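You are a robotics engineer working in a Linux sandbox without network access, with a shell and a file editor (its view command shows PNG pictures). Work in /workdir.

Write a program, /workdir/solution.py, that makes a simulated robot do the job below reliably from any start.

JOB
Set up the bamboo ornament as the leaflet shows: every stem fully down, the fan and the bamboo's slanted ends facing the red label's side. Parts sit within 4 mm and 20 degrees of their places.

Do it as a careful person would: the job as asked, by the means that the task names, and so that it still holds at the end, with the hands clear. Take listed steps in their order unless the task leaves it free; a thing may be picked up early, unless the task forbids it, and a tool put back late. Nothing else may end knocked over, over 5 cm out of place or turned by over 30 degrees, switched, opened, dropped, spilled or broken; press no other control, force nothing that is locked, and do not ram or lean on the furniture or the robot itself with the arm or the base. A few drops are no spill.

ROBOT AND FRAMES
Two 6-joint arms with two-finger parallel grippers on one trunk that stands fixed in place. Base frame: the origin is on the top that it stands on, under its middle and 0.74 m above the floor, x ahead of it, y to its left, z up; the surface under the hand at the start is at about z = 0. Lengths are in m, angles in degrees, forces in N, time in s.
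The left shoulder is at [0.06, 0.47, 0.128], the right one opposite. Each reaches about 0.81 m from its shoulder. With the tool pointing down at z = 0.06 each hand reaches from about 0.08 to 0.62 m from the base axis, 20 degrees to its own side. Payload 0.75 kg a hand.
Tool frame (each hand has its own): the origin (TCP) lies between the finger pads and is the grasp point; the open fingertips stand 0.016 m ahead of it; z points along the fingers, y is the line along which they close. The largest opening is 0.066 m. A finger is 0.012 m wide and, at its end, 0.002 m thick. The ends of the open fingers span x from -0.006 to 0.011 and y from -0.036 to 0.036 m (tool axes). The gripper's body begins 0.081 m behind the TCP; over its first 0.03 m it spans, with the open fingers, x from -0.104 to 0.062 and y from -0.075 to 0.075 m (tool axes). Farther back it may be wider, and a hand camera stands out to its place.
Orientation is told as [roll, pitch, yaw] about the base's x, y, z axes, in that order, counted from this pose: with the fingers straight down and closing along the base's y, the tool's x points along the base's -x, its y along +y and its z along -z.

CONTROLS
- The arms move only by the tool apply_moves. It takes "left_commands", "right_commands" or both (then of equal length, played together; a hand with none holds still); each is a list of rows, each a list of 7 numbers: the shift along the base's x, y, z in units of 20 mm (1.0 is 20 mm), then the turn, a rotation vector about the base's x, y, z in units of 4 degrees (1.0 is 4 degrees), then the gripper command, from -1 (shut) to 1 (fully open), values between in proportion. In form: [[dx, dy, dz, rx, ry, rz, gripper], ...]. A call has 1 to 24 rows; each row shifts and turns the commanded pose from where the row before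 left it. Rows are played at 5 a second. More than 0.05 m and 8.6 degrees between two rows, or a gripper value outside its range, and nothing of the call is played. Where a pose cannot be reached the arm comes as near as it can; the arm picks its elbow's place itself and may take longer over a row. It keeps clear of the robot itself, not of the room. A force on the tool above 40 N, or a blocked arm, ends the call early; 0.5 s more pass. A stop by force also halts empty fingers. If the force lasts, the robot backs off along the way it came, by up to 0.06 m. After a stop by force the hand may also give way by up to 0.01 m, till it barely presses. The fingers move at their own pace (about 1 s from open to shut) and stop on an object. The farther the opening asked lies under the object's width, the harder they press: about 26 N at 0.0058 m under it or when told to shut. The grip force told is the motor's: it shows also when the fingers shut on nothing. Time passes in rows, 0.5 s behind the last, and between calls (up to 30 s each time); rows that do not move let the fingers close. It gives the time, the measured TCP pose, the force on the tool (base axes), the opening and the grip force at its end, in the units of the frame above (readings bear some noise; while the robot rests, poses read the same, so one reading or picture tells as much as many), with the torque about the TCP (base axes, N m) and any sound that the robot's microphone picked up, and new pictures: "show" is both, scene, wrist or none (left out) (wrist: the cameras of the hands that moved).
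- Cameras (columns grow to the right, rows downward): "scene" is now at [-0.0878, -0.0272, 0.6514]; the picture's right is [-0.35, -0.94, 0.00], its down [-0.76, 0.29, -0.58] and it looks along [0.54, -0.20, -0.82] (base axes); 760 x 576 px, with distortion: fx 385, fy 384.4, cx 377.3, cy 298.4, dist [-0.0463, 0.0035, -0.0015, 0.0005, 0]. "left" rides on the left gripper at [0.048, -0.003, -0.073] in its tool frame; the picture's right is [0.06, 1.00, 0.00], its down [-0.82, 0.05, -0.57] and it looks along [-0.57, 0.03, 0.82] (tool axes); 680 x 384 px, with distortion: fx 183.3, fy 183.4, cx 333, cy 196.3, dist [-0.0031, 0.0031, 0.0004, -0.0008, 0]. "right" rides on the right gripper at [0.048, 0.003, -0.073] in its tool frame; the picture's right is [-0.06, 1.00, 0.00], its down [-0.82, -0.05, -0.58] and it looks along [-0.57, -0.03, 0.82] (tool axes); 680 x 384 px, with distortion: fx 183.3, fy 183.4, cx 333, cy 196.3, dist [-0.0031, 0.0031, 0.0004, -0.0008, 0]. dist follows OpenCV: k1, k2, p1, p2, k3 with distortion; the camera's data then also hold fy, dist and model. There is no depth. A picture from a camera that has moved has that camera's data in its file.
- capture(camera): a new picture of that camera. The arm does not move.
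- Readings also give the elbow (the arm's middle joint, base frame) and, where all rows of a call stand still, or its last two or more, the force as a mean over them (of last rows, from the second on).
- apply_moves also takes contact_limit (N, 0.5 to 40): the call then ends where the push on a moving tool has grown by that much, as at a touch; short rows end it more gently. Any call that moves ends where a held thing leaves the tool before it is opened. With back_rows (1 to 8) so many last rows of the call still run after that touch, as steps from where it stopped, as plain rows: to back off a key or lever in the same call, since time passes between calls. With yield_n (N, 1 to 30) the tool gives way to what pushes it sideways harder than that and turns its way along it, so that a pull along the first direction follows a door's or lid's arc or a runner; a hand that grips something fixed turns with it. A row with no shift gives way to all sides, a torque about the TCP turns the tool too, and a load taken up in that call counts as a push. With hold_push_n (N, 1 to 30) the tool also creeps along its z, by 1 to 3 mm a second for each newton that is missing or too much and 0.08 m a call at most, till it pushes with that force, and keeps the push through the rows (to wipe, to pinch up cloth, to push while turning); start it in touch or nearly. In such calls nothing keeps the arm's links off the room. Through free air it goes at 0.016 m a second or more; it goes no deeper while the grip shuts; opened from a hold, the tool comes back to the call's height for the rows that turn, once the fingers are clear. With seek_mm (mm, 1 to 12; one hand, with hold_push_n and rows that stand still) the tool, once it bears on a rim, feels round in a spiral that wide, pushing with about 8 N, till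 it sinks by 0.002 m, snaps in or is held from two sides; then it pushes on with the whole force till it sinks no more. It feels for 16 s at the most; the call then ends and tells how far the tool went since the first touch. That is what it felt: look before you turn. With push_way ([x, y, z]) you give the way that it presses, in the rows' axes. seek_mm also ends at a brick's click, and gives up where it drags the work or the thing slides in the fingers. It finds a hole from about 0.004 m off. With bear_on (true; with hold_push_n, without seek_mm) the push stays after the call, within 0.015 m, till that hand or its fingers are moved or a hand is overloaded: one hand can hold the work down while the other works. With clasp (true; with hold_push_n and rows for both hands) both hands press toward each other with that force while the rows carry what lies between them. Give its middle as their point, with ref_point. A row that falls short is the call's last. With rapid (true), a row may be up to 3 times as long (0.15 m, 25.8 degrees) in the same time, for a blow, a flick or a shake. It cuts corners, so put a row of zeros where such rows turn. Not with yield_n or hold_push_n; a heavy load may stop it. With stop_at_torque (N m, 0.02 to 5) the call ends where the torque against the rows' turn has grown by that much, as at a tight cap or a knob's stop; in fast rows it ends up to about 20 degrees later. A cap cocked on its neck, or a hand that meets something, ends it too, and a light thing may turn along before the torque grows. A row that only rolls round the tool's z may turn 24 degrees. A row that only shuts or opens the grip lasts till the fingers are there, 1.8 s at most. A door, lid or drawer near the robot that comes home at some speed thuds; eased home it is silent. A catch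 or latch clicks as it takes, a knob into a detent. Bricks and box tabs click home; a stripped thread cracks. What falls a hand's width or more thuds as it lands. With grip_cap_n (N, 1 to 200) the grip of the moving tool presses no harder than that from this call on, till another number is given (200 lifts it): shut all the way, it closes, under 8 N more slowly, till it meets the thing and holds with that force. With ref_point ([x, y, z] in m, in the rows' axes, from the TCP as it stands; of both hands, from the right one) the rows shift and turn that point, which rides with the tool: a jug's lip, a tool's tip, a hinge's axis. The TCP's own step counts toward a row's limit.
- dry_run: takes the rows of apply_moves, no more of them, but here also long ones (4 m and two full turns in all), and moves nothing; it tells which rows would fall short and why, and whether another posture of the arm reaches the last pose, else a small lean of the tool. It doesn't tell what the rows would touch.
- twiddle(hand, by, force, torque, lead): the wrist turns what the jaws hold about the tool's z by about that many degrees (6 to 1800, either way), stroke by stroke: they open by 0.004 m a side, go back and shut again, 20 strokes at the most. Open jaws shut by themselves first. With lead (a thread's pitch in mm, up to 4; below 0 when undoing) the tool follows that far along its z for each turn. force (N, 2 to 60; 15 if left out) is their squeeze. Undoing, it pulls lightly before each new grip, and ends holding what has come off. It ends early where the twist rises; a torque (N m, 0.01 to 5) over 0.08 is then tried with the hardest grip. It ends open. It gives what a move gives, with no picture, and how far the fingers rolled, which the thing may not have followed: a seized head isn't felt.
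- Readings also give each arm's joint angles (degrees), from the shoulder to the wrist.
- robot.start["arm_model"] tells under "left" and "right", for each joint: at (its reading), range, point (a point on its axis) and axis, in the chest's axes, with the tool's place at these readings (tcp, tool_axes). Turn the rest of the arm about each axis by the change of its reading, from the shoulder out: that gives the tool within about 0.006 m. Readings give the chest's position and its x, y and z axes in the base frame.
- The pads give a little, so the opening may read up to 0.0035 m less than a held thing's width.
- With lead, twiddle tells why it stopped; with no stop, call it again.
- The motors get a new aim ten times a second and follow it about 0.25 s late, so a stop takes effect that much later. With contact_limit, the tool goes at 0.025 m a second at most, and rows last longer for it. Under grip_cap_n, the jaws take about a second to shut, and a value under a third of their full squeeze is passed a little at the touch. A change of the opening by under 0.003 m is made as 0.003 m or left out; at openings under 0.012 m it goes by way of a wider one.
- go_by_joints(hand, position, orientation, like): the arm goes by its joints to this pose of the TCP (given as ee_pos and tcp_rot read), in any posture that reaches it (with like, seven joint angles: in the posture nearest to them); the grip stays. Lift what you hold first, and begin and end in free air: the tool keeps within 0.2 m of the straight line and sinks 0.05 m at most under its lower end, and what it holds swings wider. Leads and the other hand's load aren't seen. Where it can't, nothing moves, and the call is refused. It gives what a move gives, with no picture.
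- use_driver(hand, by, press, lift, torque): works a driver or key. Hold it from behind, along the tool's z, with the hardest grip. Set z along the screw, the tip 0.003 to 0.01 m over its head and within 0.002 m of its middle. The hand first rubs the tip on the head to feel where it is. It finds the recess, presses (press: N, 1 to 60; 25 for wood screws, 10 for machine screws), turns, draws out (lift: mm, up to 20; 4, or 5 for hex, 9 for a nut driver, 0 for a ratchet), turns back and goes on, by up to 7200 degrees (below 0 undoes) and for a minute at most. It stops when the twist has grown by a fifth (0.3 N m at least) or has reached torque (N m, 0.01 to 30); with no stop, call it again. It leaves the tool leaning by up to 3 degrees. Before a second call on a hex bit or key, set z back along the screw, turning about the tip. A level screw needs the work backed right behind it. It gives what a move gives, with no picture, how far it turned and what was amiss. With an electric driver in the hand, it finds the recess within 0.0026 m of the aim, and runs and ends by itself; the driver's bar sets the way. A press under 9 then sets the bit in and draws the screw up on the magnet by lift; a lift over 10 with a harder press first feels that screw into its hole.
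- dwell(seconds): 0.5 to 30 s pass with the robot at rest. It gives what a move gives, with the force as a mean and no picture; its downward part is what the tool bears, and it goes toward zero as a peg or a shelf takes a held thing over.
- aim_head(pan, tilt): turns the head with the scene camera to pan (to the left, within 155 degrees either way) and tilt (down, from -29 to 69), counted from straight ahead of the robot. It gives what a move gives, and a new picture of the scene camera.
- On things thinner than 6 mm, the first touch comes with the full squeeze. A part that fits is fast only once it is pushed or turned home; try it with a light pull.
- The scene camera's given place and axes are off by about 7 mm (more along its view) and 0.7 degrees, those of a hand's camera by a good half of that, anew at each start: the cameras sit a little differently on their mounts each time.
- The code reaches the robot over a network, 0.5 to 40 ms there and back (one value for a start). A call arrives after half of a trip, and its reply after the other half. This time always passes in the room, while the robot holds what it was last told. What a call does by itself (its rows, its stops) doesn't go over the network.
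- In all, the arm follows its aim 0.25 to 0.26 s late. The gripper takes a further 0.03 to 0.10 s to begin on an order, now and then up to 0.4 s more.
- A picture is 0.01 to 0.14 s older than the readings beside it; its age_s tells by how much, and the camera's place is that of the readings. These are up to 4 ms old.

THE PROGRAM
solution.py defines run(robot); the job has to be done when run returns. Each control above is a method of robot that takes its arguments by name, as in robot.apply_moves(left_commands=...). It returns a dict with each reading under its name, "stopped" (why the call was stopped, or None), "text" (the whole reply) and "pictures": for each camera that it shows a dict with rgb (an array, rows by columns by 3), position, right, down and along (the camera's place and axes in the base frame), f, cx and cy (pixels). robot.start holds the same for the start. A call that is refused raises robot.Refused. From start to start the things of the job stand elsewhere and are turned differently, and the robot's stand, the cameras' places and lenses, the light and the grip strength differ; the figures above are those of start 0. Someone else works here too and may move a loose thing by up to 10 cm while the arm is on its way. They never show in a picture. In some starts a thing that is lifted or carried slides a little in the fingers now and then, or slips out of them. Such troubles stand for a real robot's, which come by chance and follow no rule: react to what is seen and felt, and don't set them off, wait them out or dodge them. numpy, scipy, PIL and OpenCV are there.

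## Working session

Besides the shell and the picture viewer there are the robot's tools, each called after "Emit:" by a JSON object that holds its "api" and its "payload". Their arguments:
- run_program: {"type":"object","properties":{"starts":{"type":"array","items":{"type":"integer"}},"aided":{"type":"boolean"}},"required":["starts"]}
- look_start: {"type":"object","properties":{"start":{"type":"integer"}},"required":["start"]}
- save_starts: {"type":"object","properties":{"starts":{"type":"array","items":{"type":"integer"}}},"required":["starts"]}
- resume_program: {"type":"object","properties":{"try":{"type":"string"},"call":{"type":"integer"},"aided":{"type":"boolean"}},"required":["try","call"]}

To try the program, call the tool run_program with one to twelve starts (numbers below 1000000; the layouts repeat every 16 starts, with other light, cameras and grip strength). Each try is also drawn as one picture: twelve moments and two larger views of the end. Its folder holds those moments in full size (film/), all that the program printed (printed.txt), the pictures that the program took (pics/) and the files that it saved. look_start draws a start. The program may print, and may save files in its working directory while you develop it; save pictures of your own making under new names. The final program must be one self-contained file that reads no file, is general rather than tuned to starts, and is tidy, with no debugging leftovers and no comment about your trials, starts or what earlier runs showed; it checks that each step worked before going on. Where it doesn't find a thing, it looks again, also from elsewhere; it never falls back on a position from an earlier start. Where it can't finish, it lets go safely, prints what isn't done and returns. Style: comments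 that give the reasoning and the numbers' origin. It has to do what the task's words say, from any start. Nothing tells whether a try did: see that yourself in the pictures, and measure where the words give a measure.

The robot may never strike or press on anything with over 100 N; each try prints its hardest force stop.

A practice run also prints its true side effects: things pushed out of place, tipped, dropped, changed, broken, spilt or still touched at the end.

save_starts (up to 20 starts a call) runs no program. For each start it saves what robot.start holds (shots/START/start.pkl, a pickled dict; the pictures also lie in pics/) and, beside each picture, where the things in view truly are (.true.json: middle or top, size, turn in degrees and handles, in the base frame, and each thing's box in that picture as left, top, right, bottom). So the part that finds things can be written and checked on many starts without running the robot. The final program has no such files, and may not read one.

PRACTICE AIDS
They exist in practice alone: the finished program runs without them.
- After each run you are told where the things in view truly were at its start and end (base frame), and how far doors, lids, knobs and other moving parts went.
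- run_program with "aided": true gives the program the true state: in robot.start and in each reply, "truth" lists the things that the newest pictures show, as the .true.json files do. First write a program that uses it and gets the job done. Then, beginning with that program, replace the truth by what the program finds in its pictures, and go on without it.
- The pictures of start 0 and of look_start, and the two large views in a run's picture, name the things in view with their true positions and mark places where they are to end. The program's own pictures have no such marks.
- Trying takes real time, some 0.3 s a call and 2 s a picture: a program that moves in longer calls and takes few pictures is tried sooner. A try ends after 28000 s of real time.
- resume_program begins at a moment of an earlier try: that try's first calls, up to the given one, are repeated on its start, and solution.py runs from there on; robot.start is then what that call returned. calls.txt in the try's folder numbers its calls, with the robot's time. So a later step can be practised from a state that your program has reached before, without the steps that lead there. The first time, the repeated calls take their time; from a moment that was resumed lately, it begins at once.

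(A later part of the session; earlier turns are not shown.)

```bash
cd /workdir; ls; ls src dev runs; cat build.sh; cat src/a_head.py src/b_kin.py src/c_parts.py
```

```text
an3.py
an4.py
an5.py
build.sh
cal1.py
cal2.py
cal3.py
dev
dv.py
fake.py
geo.py
grip1.py
lib.py
mont.py
pics
runs
shots
solution.py
src
start0
t1.py
t2.py
t3.py
t4.py
t5.py
t6.py
t7.py
tip1.py
tl.py
v
vis0.py
dev:
base.py
e1.py
e2.py
e3.py
e4.py
kin.py
util.py

runs:
002_start8
004_start0
005_start0
006_start10
006_start3
006_start8
007_start0
007_start15

src:
a_head.py
b_kin.py
c_parts.py
d_arm.py
e_view.py
f_scene.py
h_plan.py
#!/bin/bash
# build.sh extra files...
cd /workdir; cat src/[a-z]_*.py "$@" > solution.py
import cv2
import numpy as np
from scipy.ndimage import map_coordinates
from scipy.optimize import least_squares
from scipy.sparse.csgraph import dijkstra
from scipy.spatial.distance import cdist
from scipy.spatial.transform import Rotation

MM, DEG = 1e-3, np.pi / 180
X, Y, Z = np.eye(3)


class Trouble(Exception):
    """A step did not work; the caller looks again and tries anew."""


# ---------------------------------------------------------------- poses
# A pose is a 4 x 4 matrix. All helpers also take stacks of them.

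def pose(rotation=np.eye(3), position=(0, 0, 0)):
    rotation, position = np.asarray(rotation, float), np.asarray(position, float)
    T = np.zeros(np.broadcast_shapes(rotation.shape[:-2], position.shape[:-1]) + (4, 4))
    T[..., :3, :3], T[..., :3, 3], T[..., 3, 3] = rotation, position, 1
    return T


def shift(position):
    return pose(position=position)


def along(axis, distance):
    return shift(np.multiply.outer(distance, axis))


def turn(axis, angle):
    return twist(np.multiply.outer(angle, np.r_[0, 0, 0, axis]))


def twist(step):
    """The pose of a shift (first three numbers) and a rotation vector (last three)."""
    step = np.asarray(step, float)
    rotation = Rotation.from_rotvec(step[..., 3:].reshape(-1, 3)).as_matrix()
    return pose(rotation.reshape(step.shape[:-1] + (3, 3)), step[..., :3])


def inverse(T):
    back = np.swapaxes(T[..., :3, :3], -1, -2)
    return pose(back, -(back @ T[..., :3, 3:])[..., 0])


def carry(T, points):
    """Points (..., n, 3) given in the frame T, in the frame that T is given in."""
    return points @ np.swapaxes(T[..., :3, :3], -1, -2) + T[..., None, :3, 3]


def difference(start, end):
    """The shift and the rotation vector, in base axes, that lead from one pose to another."""
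    rotation = end[..., :3, :3] @ np.swapaxes(start[..., :3, :3], -1, -2)
    vector = Rotation.from_matrix(rotation.reshape(-1, 3, 3)).as_rotvec()
    return np.concatenate([end[..., :3, 3] - start[..., :3, 3],
                           vector.reshape(rotation.shape[:-2] + (3,))], -1)


def norm(v):
    return np.linalg.norm(v, axis=-1)


def unit(v):
    return v / (norm(v)[..., None] + 1e-12)


def wrapped(angle):
    return (angle + np.pi) % (2 * np.pi) - np.pi


def heading(T):
    return np.arctan2(T[..., 1, 0], T[..., 0, 0])


def grid(*axes):
    """All combinations of the given values, one in each row."""
    return np.stack(np.meshgrid(*axes, indexing="ij"), -1).reshape(-1, len(axes)).astype(float)


# ---------------------------------------------------------------- the arm's geometry
# Link lengths and the upper arm's crank are those of robot.start["arm_model"]. The joint limits
# are its ranges less a reserve; the wrist is kept bent one way, clear of its singular posture,
# so that every tool pose has one posture and the robot's own choice agrees with ours.
UPPER_ARM, CRANK, FOREARM, WRIST_TO_TCP = 0.30594, 11.31 * DEG, 0.3, 0.19974
SHOULDERS = {"left": np.array([0.06, 0.47, 0.128]), "right": np.array([0.06, -0.47, 0.128])}
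LOWEST = np.array([-165, -96, 22, -162, 14, -162]) * DEG
HIGHEST = np.array([165, 65, 170, 162, 120, 162]) * DEG
WIDEST = 0.066


def links(q, shoulder):
    """Tool pose, elbow and wrist for joint angles q (..., 6)."""
    upper = turn(Z, q[..., 0]) @ turn(Y, q[..., 1] + CRANK)
    fore = upper @ turn(Y, q[..., 2] - CRANK)
    tool = fore @ turn(Z, q[..., 3]) @ turn(Y, q[..., 4]) @ turn(Z, q[..., 5])
    elbow = shoulder + UPPER_ARM * upper[..., :3, 2]
    wrist = elbow + FOREARM * fore[..., :3, 2]
    tool[..., :3, 3] = wrist + WRIST_TO_TCP * tool[..., :3, 2]
    return tool, elbow, wrist


def posture(tool, shoulder):
    """Joint angles for tool poses, and how far they keep from the limits (below 0: no way)."""
    wrist = tool[..., :3, 3] - WRIST_TO_TCP * tool[..., :3, 2] - shoulder
    waist = np.arctan2(wrist[..., 1], wrist[..., 0])
    cosine = (norm(wrist) ** 2 - UPPER_ARM ** 2 - FOREARM ** 2) / (2 * UPPER_ARM * FOREARM)
    bend = np.arccos(np.clip(cosine, -1, 1))
    lean = (np.arctan2(norm(wrist[..., :2]), wrist[..., 2])
            - np.arctan2(FOREARM * np.sin(bend), UPPER_ARM + FOREARM * np.cos(bend)))
    hand = turn(Y, -lean - bend) @ turn(Z, -waist) @ tool
    q = np.stack([waist, lean - CRANK, bend + CRANK,
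                  np.arctan2(hand[..., 1, 2], hand[..., 0, 2]),
                  np.arccos(np.clip(hand[..., 2, 2], -1, 1)),
                  np.arctan2(hand[..., 2, 1], -hand[..., 2, 0])], -1)
    return q, np.minimum(q - LOWEST, HIGHEST - q).min(-1)


def tool_facing(azimuth, tilt):
    """The tool tilted from straight down toward an azimuth, its camera on the lower side."""
    return turn(Z, azimuth) @ turn(Y, np.pi - np.asarray(tilt))


# The gripper as balls (x, y, z, radius in mm, tool axes), from the task's figures and from
# pictures of one hand taken by the other. A finger is a wedge: (z, from x, to x, thickness).
FINGER = [(15, -3, 8, 2.5), (10, -4.5, 9.5, 4), (4, -7, 11.5, 6), (-3, -9.5, 13.5, 8.5),
          (-12, -13, 16.5, 11.5), (-23, -17, 20, 15.5), (-35, -22, 24, 19.5),
          (-47, -25, 27, 23), (-65, -21, 22, 26)]
FINGER_BALLS = MM * np.array([(x, t / 2, z, t / 2) for z, x0, x1, t in FINGER for x in
                              np.linspace(x0 + t / 2, x1 - t / 2, 3 if z < 0 else 4)])
BODY_BALLS = MM * np.array(
    [(x, y, -86, 12) for x in (-11, 12) for y in np.linspace(-66, 66, 9)]      # finger rail
    + [(-30, y, -86, 12) for y in (-18, 0, 18)] + [(-50, 0, -100, 16)]        # bracket
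    + [(-86, 0, -116, 33), (48, 0, -82, 19), (32, 0, -92, 12)]                # both cameras
    + [(-10, 0, -113, 33), (-5, 0, -145, 32), (0, 0, -175, 34), (0, 0, -200, 36)])  # to the wrist


def gripper_balls(opening):
    """(n, 4) in tool axes, the fingers first."""
    finger = FINGER_BALLS + [0, opening / 2, 0, 0]
    return np.vstack([finger, finger * [1, -1, 1, 1], BODY_BALLS])


def arm_balls(q, shoulder, on_tool):
    """Centres (..., n, 3) and radii (n) of the whole arm, with the given balls on its tool."""
    tool, elbow, wrist = links(q, shoulder)
    fore = np.linspace(0, 0.86, 7)[:, None]
    upper = np.linspace(0.45, 0.85, 4)[:, None]
    centres = np.concatenate([carry(tool, on_tool[:, :3]),
                              elbow[..., None, :] * (1 - fore) + wrist[..., None, :] * fore,
                              shoulder * (1 - upper) + elbow[..., None, :] * upper], -2)
    return centres, np.r_[on_tool[:, 3], [0.045] * 7, [0.055] * 4]


# ---------------------------------------------------------------- obstacles

class Solid:
    """A box with rounded upright edges; fully rounded, a cylinder. Sizes in mm, in its frame."""

    def __init__(self, frame, x, y, z, rounding=0.0):
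        spans = MM * np.array([x, y, z], float)
        self.half = (spans[:, 1] - spans[:, 0]) / 2
        self.frame, self.rounding = frame @ shift(spans.mean(1)), rounding * MM
        self.extent = np.abs(self.frame[:3, :3]) @ self.half

    def distance(self, points):
        local = np.abs((points - self.frame[:3, 3]) @ self.frame[:3, :3]) - self.half
        side = corner_distance(local[:, 0] + self.rounding, local[:, 1] + self.rounding)
        return corner_distance(side - self.rounding, local[:, 2])


def corner_distance(a, b):
    return np.hypot(np.maximum(a, 0), np.maximum(b, 0)) + np.minimum(np.maximum(a, b), 0)


def cylinder(frame, radius, z):
    return Solid(frame, (-radius, radius), (-radius, radius), z, radius)


AMPLE = 0.03  # gaps are not worked out beyond this


def gaps(centres, radii, solids, balls=None):
    """The gap between each ball and the nearest solid, or the nearest of some other balls."""
    points = centres.reshape(-1, 3)
    size = np.broadcast_to(radii, centres.shape[:-1]).ravel()
    gap = np.full(len(points), AMPLE)
    columns = np.ascontiguousarray(points.T)

    def within(middle, extent):
        near = np.flatnonzero(np.abs(columns[2] - middle[2]) < size + (extent[2] + AMPLE))
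        for i in (1, 0):
            near = near[np.abs(columns[i, near] - middle[i]) < size[near] + (extent[i] + AMPLE)]
        return near

    for solid in solids:
        near = within(solid.frame[:3, 3], solid.extent)
        if len(near):
            gap[near] = np.minimum(gap[near], solid.distance(points[near]) - size[near])
    if balls is not None:
        others, other_radii = balls
        low, high = (others - other_radii[:, None]).min(0), (others + other_radii[:, None]).max(0)
        near = within((low + high) / 2, (high - low) / 2)
        for some in np.array_split(near, len(near) // 4000 + 1):
            apart = cdist(points[some], others) - other_radii
            gap[some] = np.minimum(gap[some], apart.min(1) - size[some])
    return gap.reshape(centres.shape[:-1])


# ---------------------------------------------------------------- the ornament
# Sizes in mm, measured on the parts. The base's frame lies on the table under its middle with
# the red label toward -y. A part's frame lies in its foot with z along its stem; the fan and the
# bamboos' slanted ends face its -y, so a part in its place is turned just like the base.
BASE_HALF, BASE_TOP, RIM_TOP, HOLE_FLOOR = 75, 65, 68, 35
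STEM, CANE = 5.8, 13.8  # radii of the sprigs' stems and of the bamboos
HOLES = MM * np.array([(17, 5), (-17, 5), (0, 40), (-51, 44), (51, 44),
                       (55, -8), (-55, -8), (28, -46), (-28, -46)])
HOLE_RADII = MM * np.array([14.4] * 3 + [6.4] * 6)
HOLE_MOUTHS = np.c_[HOLES, np.full(len(HOLES), BASE_TOP * MM)]


class Kind:
    """A sort of part: a round stem up to the neck, and above it a head of the given radius.
    The fan's head is a plate, `depth` thick either way."""

    def __init__(self, name, length, neck, stem, head, colour, depth=None, faced=False):
        self.name, self.length, self.neck, self.stem, self.head = name, length, neck, stem, head
        self.colour, self.depth, self.faced = colour, depth, faced

    def solids(self, frame):
        top = (self.neck, self.length)
        if self.depth is None:
            return [cylinder(frame, self.stem, (0, self.neck)), cylinder(frame, self.head, top)]
        thick = (-self.depth, self.depth)
        return [cylinder(frame, self.stem, (0, self.neck)), Solid(frame, (-16, 16), thick, top),
                Solid(frame, (-self.head, self.head), thick, (self.neck + 10, self.length - 4))]

    def balls(self):
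        """(n, 4) in the part's frame, the foot first."""
        stem = [(0, 0, z, self.stem) for z in np.arange(self.stem, self.neck, self.stem + 3)]
        if self.depth is None:
            end = min(self.head, (self.length - self.neck) / 2)
            head = [(0, 0, z, self.head) for z in np.linspace(self.neck + end, self.length - end, 4)]
        else:
            head = [(x, 0, 85 - x * x / 60, 6) for x in range(-22, 23, 11)] + [(0, 0, 68, 9)]
        return MM * np.array(stem + head)


SHORT = Kind("short bamboo", 125, 85, CANE, CANE, "cane", faced=True)
MIDDLE = Kind("middle bamboo", 155, 115, CANE, CANE, "cane", faced=True)
TALL = Kind("tall bamboo", 185, 145, CANE, CANE, "cane", faced=True)
PINE = Kind("pine sprig", 128, 62, STEM, 15, "needles")
BERRY = Kind("berry sprig", 117, 60, STEM, 13.5, "red")
PLUM = Kind("plum blossom sprig", 125, 61, STEM, 12.5, "pink")
FAN = Kind("gold fan", 90, 56, STEM, 27, "gold", depth=3, faced=True)
KALE = Kind("kale rosette", 76, 50, STEM, 21, "purple")
ORDER = [SHORT, MIDDLE, TALL, PINE, PINE, BERRY, PLUM, FAN, KALE]  # the leaflet's, and HOLES'
```

```bash
cd /workdir; cat src/d_arm.py src/e_view.py
```

```text
# ---------------------------------------------------------------- moving an arm

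class Arm:
    """One arm. Its readings are off by some mm and degrees; `errors` holds what explains that:
    six joint offsets, a shift of the shoulder, and a shift and a turn of the camera on its mount.
    Everything outside this class is in true poses and true joint angles."""

    ERROR_SIZES = np.r_[np.array([1, 0.7, 0.7, 2.5, 2.5, 3]) * DEG, MM, MM, 3 * MM,
                        [3 * MM] * 3, [0.4 * DEG] * 3]
    LEVERS = np.array([0.6, 0.6, 0.5, 0.25, 0.3, 0.13])  # how far each joint moves the hand, m/rad

    def __init__(self, robot, side, scene):
        self.robot, self.side, self.scene = robot, side, scene
        self.other, self.errors = None, np.zeros(len(self.ERROR_SIZES))
        self.opening = WIDEST  # as told to the fingers
        self.load = None       # the Part in the fingers
        self.take_reading(robot.start)
        picture = robot.start["pictures"][side]
        axes = np.array([picture["right"], picture["down"], picture["along"]]).T
        camera = pose(Rotation.from_matrix(axes).as_matrix(), picture["position"])
        self.mount = inverse(self.reading[1]) @ camera
        self.lens = Lens(picture)

    def take_reading(self, reply):
        joints = np.delete(reply[self.side + "_joint angles"], 2) * DEG
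        if self.side == "left":
            joints *= [-1, 1, 1, -1, 1, -1]  # its rolling joints count the other way
        rotation = Rotation.from_euler("xyz", reply[self.side + "_tcp_rot"], degrees=True)
        self.reading = joints, pose(rotation.as_matrix() @ np.diag([-1, 1, -1]),
                                    reply[self.side + "_ee_pos"])
        self.width = reply[self.side + "_gripper_width"]
        self.force = np.array(reply[self.side + "_wrist_force"])

    def true_tool(self, joints, read_tool, errors):
        shoulder = SHOULDERS[self.side]
        return (links(joints + errors[:6], shoulder + errors[6:9])[0]
                @ inverse(links(joints, shoulder)[0]) @ read_tool)

    @property
    def shoulder(self):
        return SHOULDERS[self.side] + self.errors[6:9]

    @property
    def camera(self):
        """The camera's pose on the tool."""
        return self.mount @ twist(self.errors[9:])

    @property
    def tool(self):
        return self.true_tool(*self.reading, self.errors)

    @property
    def q(self):
        return posture(self.tool, self.shoulder)[0]

    def on_tool(self):
        """The balls that ride on the tool as it is now, its load among them."""
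        balls = gripper_balls(self.width)
        return np.vstack([balls, self.load.balls_in(self.load.grip)]) if self.load else balls

    def balls(self):
        return arm_balls(self.q, self.shoulder, self.on_tool())

    def clearance(self, q, on_tool=None, solids=None, shun_other=True):
        """The least gap to anything in postures q. Parts far from the TCP count as a little
        bigger, since a degree or two of sag moves them more."""
        on_tool = self.on_tool() if on_tool is None else on_tool
        centres, radii = arm_balls(q, self.shoulder, on_tool)
        count = len(on_tool)
        radii[:count] += 0.03 * norm(on_tool[:, :3])
        gap = gaps(centres, radii, self.scene.solids() if solids is None else solids,
                   self.other.balls() if shun_other else None).min(-1)
        own = norm(centres[..., :count:3, None, :] - centres[..., None, -4:, :])
        return np.minimum(gap, (own - radii[:count:3, None] - radii[-4:]).min((-1, -2)))

    def call(self, control, **arguments):
        reply = getattr(self.robot, control)(**arguments)
        self.take_reading(reply)
        self.other.take_reading(reply)
        return reply

    def rows(self, postures):
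        """Rows through these postures. They count from where the arm is read to be: whatever
        the command now lies ahead of it (sag, friction) is carried along, and mostly fits."""
        read = links(np.vstack([self.q, postures]) - self.errors[:6], SHOULDERS[self.side])[0]
        steps = difference(read[:-1], read[1:]) / ([20 * MM] * 3 + [4 * DEG] * 3)
        return [[*map(float, step), self.grip_command] for step in steps]

    @property
    def grip_command(self):
        return float(np.clip(2 * self.opening / WIDEST - 1, -1, 1))

    def still(self, count):
        return [[0.0] * 6 + [self.grip_command]] * count

    def play(self, rows, picture=False, **options):
        for first in range(0, len(rows), 24):
            last = first + 24 >= len(rows)
            reply = self.call("apply_moves", show="wrist" if picture and last else "none",
                              **{self.side + "_commands": rows[first:first + 24]}, **options)
            if reply["stopped"]:
                break
        return reply

    def line(self, goal, step=10 * MM):
        """Postures that take the tool straight to a pose."""
        start = self.tool
        way = difference(start, goal)
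        count = int(np.ceil(max(norm(way[:3]) / step, norm(way[3:]) / (5 * DEG), 1)))
        steps = twist(np.linspace(0, 1, count + 1)[1:, None] * way)
        poses = pose(steps[:, :3, :3] @ start[:3, :3], steps[:, :3, 3] + start[:3, 3])
        return posture(poses, self.shoulder)[0]

    def glide(self, goal, step=10 * MM, **options):
        return self.play(self.rows(self.line(goal, step)), **options)

    def settle(self, goal, within, point=(0, 0, 0), tries=5):
        """Works a point of the tool in on its place in a pose: friction leaves it short."""
        for _ in range(tries):
            miss = carry(goal, np.array([point])) - carry(self.tool, np.array([point]))
            if norm(miss)[0] < within and norm(difference(self.tool, goal)[3:]) < 1.5 * DEG:
                return
            self.glide(goal)

    def set_opening(self, opening):
        self.opening = opening
        return self.play(self.still(1))

    def route(self, goal, rng):
        """Postures from here to a goal, joined by straight runs in the joints that keep clear of
        everything: the shortest way through random stops, its legs checked only as needed."""
        ends = np.array([self.q, goal])
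        on_tool, solids = self.on_tool(), self.scene.solids()
        at_ends = self.clearance(ends, on_tool, solids)

        def free(q):
            # Near its ends a way may be as tight as they are; it has to open up from there.
            away = norm((q[:, None] - ends) * self.LEVERS)
            needed = np.minimum((at_ends - 3 * MM + 0.06 * away).min(1), 18 * MM)
            return self.clearance(q, on_tool, solids) >= needed

        def leg_free(a, b):
            count = int(np.abs(b - a) @ self.LEVERS / (15 * MM)) + 3
            return free(np.linspace(a, b, count)).all()

        if leg_free(*ends):
            return ends
        for spread in (1, 2):
            share = np.clip(rng.uniform(-0.4, 1.4, (400, 1)), 0, 1)
            tools = links(ends[0] * (1 - share) + ends[1] * share, self.shoulder)[0]
            size = rng.uniform(0.1, 1, (400, 1))
            tools[:, :3, 3] += size * (rng.normal(0, 0.05 * spread, (400, 3)) + 0.17 * Z)
            tools = tools @ twist(size * rng.normal(0, 1, (400, 6))
                                              * ([0] * 3 + [0.25 * spread] * 3))
            stops, room = posture(tools, self.shoulder)
            stops = stops[room > 0]
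            stops = np.vstack([ends, stops[free(stops)][:120]])
            length = cdist(stops * self.LEVERS, stops * self.LEVERS) ** 1.1 + 0.03
            checked = np.zeros(length.shape, bool)
            length[0, 1] = length[1, 0] = np.inf
            for _ in range(250):
                total, before = dijkstra(length, indices=0, return_predecessors=True)
                if not np.isfinite(total[1]):
                    break
                way = [1]
                while way[-1]:
                    way.append(before[way[-1]])
                for a, b in zip(way, way[1:]):
                    if not checked[a, b] and not leg_free(stops[a], stops[b]):
                        length[a, b] = length[b, a] = np.inf
                        break
                    checked[a, b] = checked[b, a] = True
                else:
                    return stops[way[::-1]]
        raise Trouble(f"no free way for the {self.side} arm")

    def travel(self, goal, picture=False):
        """Goes to a posture around the obstacles, slowly at both ends."""
        way = self.route(goal, self.scene.rng)
        fine = np.vstack([np.linspace(a, b, 40)[1:] for a, b in zip(way, way[1:])])
        fine = np.vstack([way[:1], fine])
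        tools = links(fine, self.shoulder)[0]
        steps = difference(tools[:-1], tools[1:])
        # A row is at most 32 mm, 7.5 degrees of the tool and 10 degrees of any joint.
        time = np.r_[0, np.cumsum(np.max([norm(steps[:, :3]) / (32 * MM),
                                          norm(steps[:, 3:]) / (7.5 * DEG),
                                          np.abs(np.diff(fine, axis=0)).max(1) / (10 * DEG)], 0))]
        pace = np.minimum(1, 0.4 * (1 + np.arange(int(time[-1]) + 3)))
        pace = np.minimum(pace, pace[::-1])
        ticks = np.cumsum(pace) / pace.sum() * time[-1]
        postures = np.stack([np.interp(ticks, time, joint) for joint in fine.T], 1)
        reply = self.play(self.rows(postures) + self.still(2 if picture else 0), picture)
        if reply["stopped"]:
            raise Trouble(f"the {self.side} arm was stopped: {reply['stopped']}")
        return reply


# ---------------------------------------------------------------- pictures

class Lens:
    """A hand camera, with its pictures' distortion taken out."""

    def __init__(self, picture):
        self.focal = np.array([picture["f"], picture.get("fy", picture["f"])])
        self.centre = np.array([picture["cx"], picture["cy"]])
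        self.size = np.array(picture["rgb"].shape[1::-1])
        matrix = np.diag([*self.focal, 1.0])
        matrix[:2, 2] = self.centre
        self.maps = cv2.initUndistortRectifyMap(matrix, np.array(picture.get("dist", [0.0] * 5)),
                                                None, matrix, tuple(self.size), cv2.CV_32FC1)

    def straightened(self, rgb):
        return cv2.remap(np.ascontiguousarray(rgb), *self.maps, cv2.INTER_CUBIC)

    def pixels(self, points):
        """Of points in camera axes; those behind the camera land far outside the picture."""
        return points[..., :2] / np.maximum(points[..., 2:], 1e-4) * self.focal + self.centre

    def rays(self, pixels):
        return np.concatenate([(pixels - self.centre) / self.focal, np.ones_like(pixels[..., :1])], -1)

    def open_area(self, camera, opening):
        """The pixels that the hand's own fingers do not cover, with 2 mm to spare."""
        area = np.ones(self.size[::-1], np.uint8)
        area[(self.maps[0] < 2) | (self.maps[0] > self.size[0] - 3)
             | (self.maps[1] < 2) | (self.maps[1] > self.size[1] - 3)] = 0
        for side in (-1, 1):
            corners = np.array([(x * MM, side * (opening / 2 + y * MM), (z + 2.5) * MM)
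                                for z, x0, x1, thick in FINGER[:-1] for x in (x0 - 1, x1 + 1)
                                for y in (-1.5, thick + 1.5)])
            finger = self.pixels(carry(inverse(camera), corners))
            # Its carriage, too near the lens to project, fills the picture's lower corner.
            border, root = (side > 0) * self.size[0], finger[finger[:, 1].argmax(), 0]
            carriage = [(border, 0.44 * self.size[1]), (border, self.size[1]), (root, self.size[1])]
            cv2.fillConvexPoly(area, cv2.convexHull(np.vstack([finger, carriage]).astype(np.int32)), 0)
        return area


def lookup(image, pixels):
    """The image's values at the nearest pixels; what lies outside gets those of its border."""
    columns = np.clip(pixels[..., 0] + 0.5, 0, image.shape[1] - 1).astype(np.intp)
    return image[np.clip(pixels[..., 1] + 0.5, 0, image.shape[0] - 1).astype(np.intp), columns]


class View:
    """A picture of a hand camera, with the arm's reading at that time."""

    def __init__(self, arm, reply):
        self.arm, self.lens, self.reading = arm, arm.lens, arm.reading
        self.rgb = self.lens.straightened(reply["pictures"][arm.side]["rgb"])
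        self.opening = arm.width
        self.place()

    def place(self):
        """Works out the camera's pose with the arm's errors as they are known by now."""
        self.tool = self.arm.true_tool(*self.reading, self.arm.errors)
        self.camera = self.tool @ self.arm.camera
        self.eye = self.camera[:3, 3]

    def pixels(self, points):
        return self.lens.pixels((points - self.eye) @ self.camera[:3, :3])

    def on_level(self, pixels, z):
        """Where the rays through these pixels meet a level plane."""
        rays = self.lens.rays(pixels) @ self.camera[:3, :3].T
        return self.eye + rays * (z - self.eye[2]) / np.minimum(rays[..., 2:], -1e-3)


# ---------------------------------------------------------------- the base's holes

def dark_spots(rgb):
    """The outlines (32 pixels each, to a fraction) of dark ellipses on a bright ground."""
    grey = rgb.astype(np.float32).mean(2)
    ground = cv2.morphologyEx(grey, cv2.MORPH_CLOSE, np.ones((51, 51), np.uint8))
    dark = ((grey < 0.62 * ground) & (ground > 110)).astype(np.uint8)
    angle = np.linspace(0, 2 * np.pi, 32, endpoint=False)
    circle, across = np.c_[np.cos(angle), np.sin(angle)], np.arange(-2, 3.01, 0.25)
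    spots = []
    for contour in cv2.findContours(dark, cv2.RETR_LIST, cv2.CHAIN_APPROX_NONE)[0]:
        if len(contour) < 7:
            continue
        middle, sizes, slant = cv2.fitEllipse(contour)
        half = np.array(sizes) / 2
        if not (0.6 < half[0] and half[1] < min(45, half[0] / 0.3)
                and 0.8 < cv2.contourArea(contour) / (np.pi * half.prod()) < 1.15
                and lookup(dark, np.array(middle))):
            continue
        axes = turn(Z, slant * DEG)[:2, :2]
        rim, outward = circle * half @ axes.T + middle, unit(circle / half @ axes.T)
        line = rim[:, None] + outward[:, None] * across[:, None]
        rise = np.diff(map_coordinates(grey, line[..., ::-1].transpose(2, 0, 1), order=1), axis=1)
        weight = np.maximum(rise, 0) ** 2 + 1e-9
        spots.append(rim + outward * (weight @ (across[1:] - 0.125) / weight.sum(1))[:, None])
    return spots


def find_holes(view):
    """Looks for the base's pattern of holes in one view. Gives the numbers of the holes found
    and the pixels of their middles, or None. The camera's pose may be some degrees off."""
    spots = []
    for outline in dark_spots(view.rgb):
        rim = view.on_level(outline, BASE_TOP * MM)[:, :2]
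        if norm(rim - view.eye[:2]).max() < 0.7:
            fit = np.linalg.lstsq(np.c_[2 * rim, np.ones(len(rim))], (rim ** 2).sum(1), rcond=None)[0]
            radii = norm(rim - fit[:2])
            if 4 * MM < radii.mean() < 19 * MM and radii.std() < 0.17 * radii.mean():
                spots.append((*fit[:2], radii.mean()))
    if len(spots) < 5:
        return None
    spots = np.array(spots)
    seen, model = spots[:, :2] @ [1, 1j], HOLES @ [1, 1j]
    alike = np.abs(np.log(spots[:, 2, None] / HOLE_RADII)) < 0.38
    # Any two spots taken for any two holes fix a turn, a scale and a shift; the best one wins.
    i, k = np.nonzero(alike)
    a, b = np.triu_indices(len(i), 1)
    usable = np.abs(model[k[a]] - model[k[b]]) > 50 * MM
    a, b = a[usable], b[usable]
    factor = (seen[i[a]] - seen[i[b]]) / (model[k[a]] - model[k[b]])
    usable = np.abs(np.abs(factor) - 1) < 0.25
    if not usable.any():
        return None
    a, factor = a[usable], factor[usable]
    guess = seen[i[a], None] + factor[:, None] * (model - model[k[a], None])
    apart = np.where(alike, np.abs(guess[:, None] - seen[:, None]), 1)
    best = apart[np.minimum(apart.min(1), 9 * MM).sum(1).argmin()]
    holes = np.flatnonzero(best.min(0) < 7 * MM)
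    if len(holes) < 6:
        return None
    middles = spots[best.argmin(0)[holes], :2]
    return holes, view.pixels(np.c_[middles, np.full(len(holes), BASE_TOP * MM)])


def level_pose(x, y, yaw):
    return shift([x, y, 0]) @ turn(Z, yaw)


def base_from_holes(view, holes, pixels):
    """(x, y, yaw) of the base as one view has it."""
    seen, model = view.on_level(pixels, BASE_TOP * MM)[:, :2] @ [1, 1j], HOLES[holes] @ [1, 1j]
    yaw = np.angle(np.vdot(model - model.mean(), seen - seen.mean()))
    middle = seen.mean() - np.exp(1j * yaw) * model.mean()
    return np.array([middle.real, middle.imag, yaw])


def calibrate(arms, sightings):
    """Fits both arms' errors and the base's place to views of its holes: [(view, holes, pixels)].
    Gives the base's pose and how badly each view fits (about 1 is usual)."""
    count = len(Arm.ERROR_SIZES)
    sizes = np.r_[Arm.ERROR_SIZES, Arm.ERROR_SIZES, 0.05, 0.05, 0.5]
    start = np.r_[arms[0].errors, arms[1].errors, base_from_holes(*sightings[-1])]
    # Besides the pixels' own noise, each view may be off as a whole by what the model leaves out.
    whiteners = []
    for view, _, pixels in sightings:
        points = carry(inverse(view.camera), view.on_level(pixels, BASE_TOP * MM))
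        nudges = twist(np.diag([0.4 * MM] * 3 + [0.12 * DEG] * 3))
        effects = (view.lens.pixels(carry(nudges, points)) - pixels).reshape(6, -1)
        spread = effects.T @ effects + 0.15 ** 2 * np.eye(pixels.size)
        whiteners.append(np.linalg.inv(np.linalg.cholesky(spread)))

    def misfits(x):
        mouths = carry(level_pose(*x[-3:]), HOLE_MOUTHS)
        result = [None] * len(sightings)
        for arm, errors in zip(arms, (x[:count], x[count:-3])):
            own = [n for n, sighting in enumerate(sightings) if sighting[0].arm is arm]
            if own:
                joints, tools = map(np.array, zip(*(sightings[n][0].reading for n in own)))
                cameras = arm.true_tool(joints, tools, errors) @ arm.mount @ twist(errors[9:])
                for n, seen in zip(own, arm.lens.pixels(carry(inverse(cameras), mouths))):
                    _, holes, pixels = sightings[n]
                    result[n] = whiteners[n] @ (seen[holes] - pixels).ravel()
        return result

    def residuals(x):
        return np.concatenate(misfits(x) + [x[:-3] / sizes[:-3]])

    x = least_squares(residuals, start, x_scale=sizes, loss="soft_l1", f_scale=2, max_nfev=40).x
    arms[0].errors, arms[1].errors = x[:count], x[count:-3]
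    return level_pose(*x[-3:]), np.array([np.sqrt(np.mean(m ** 2)) for m in misfits(x)])
```

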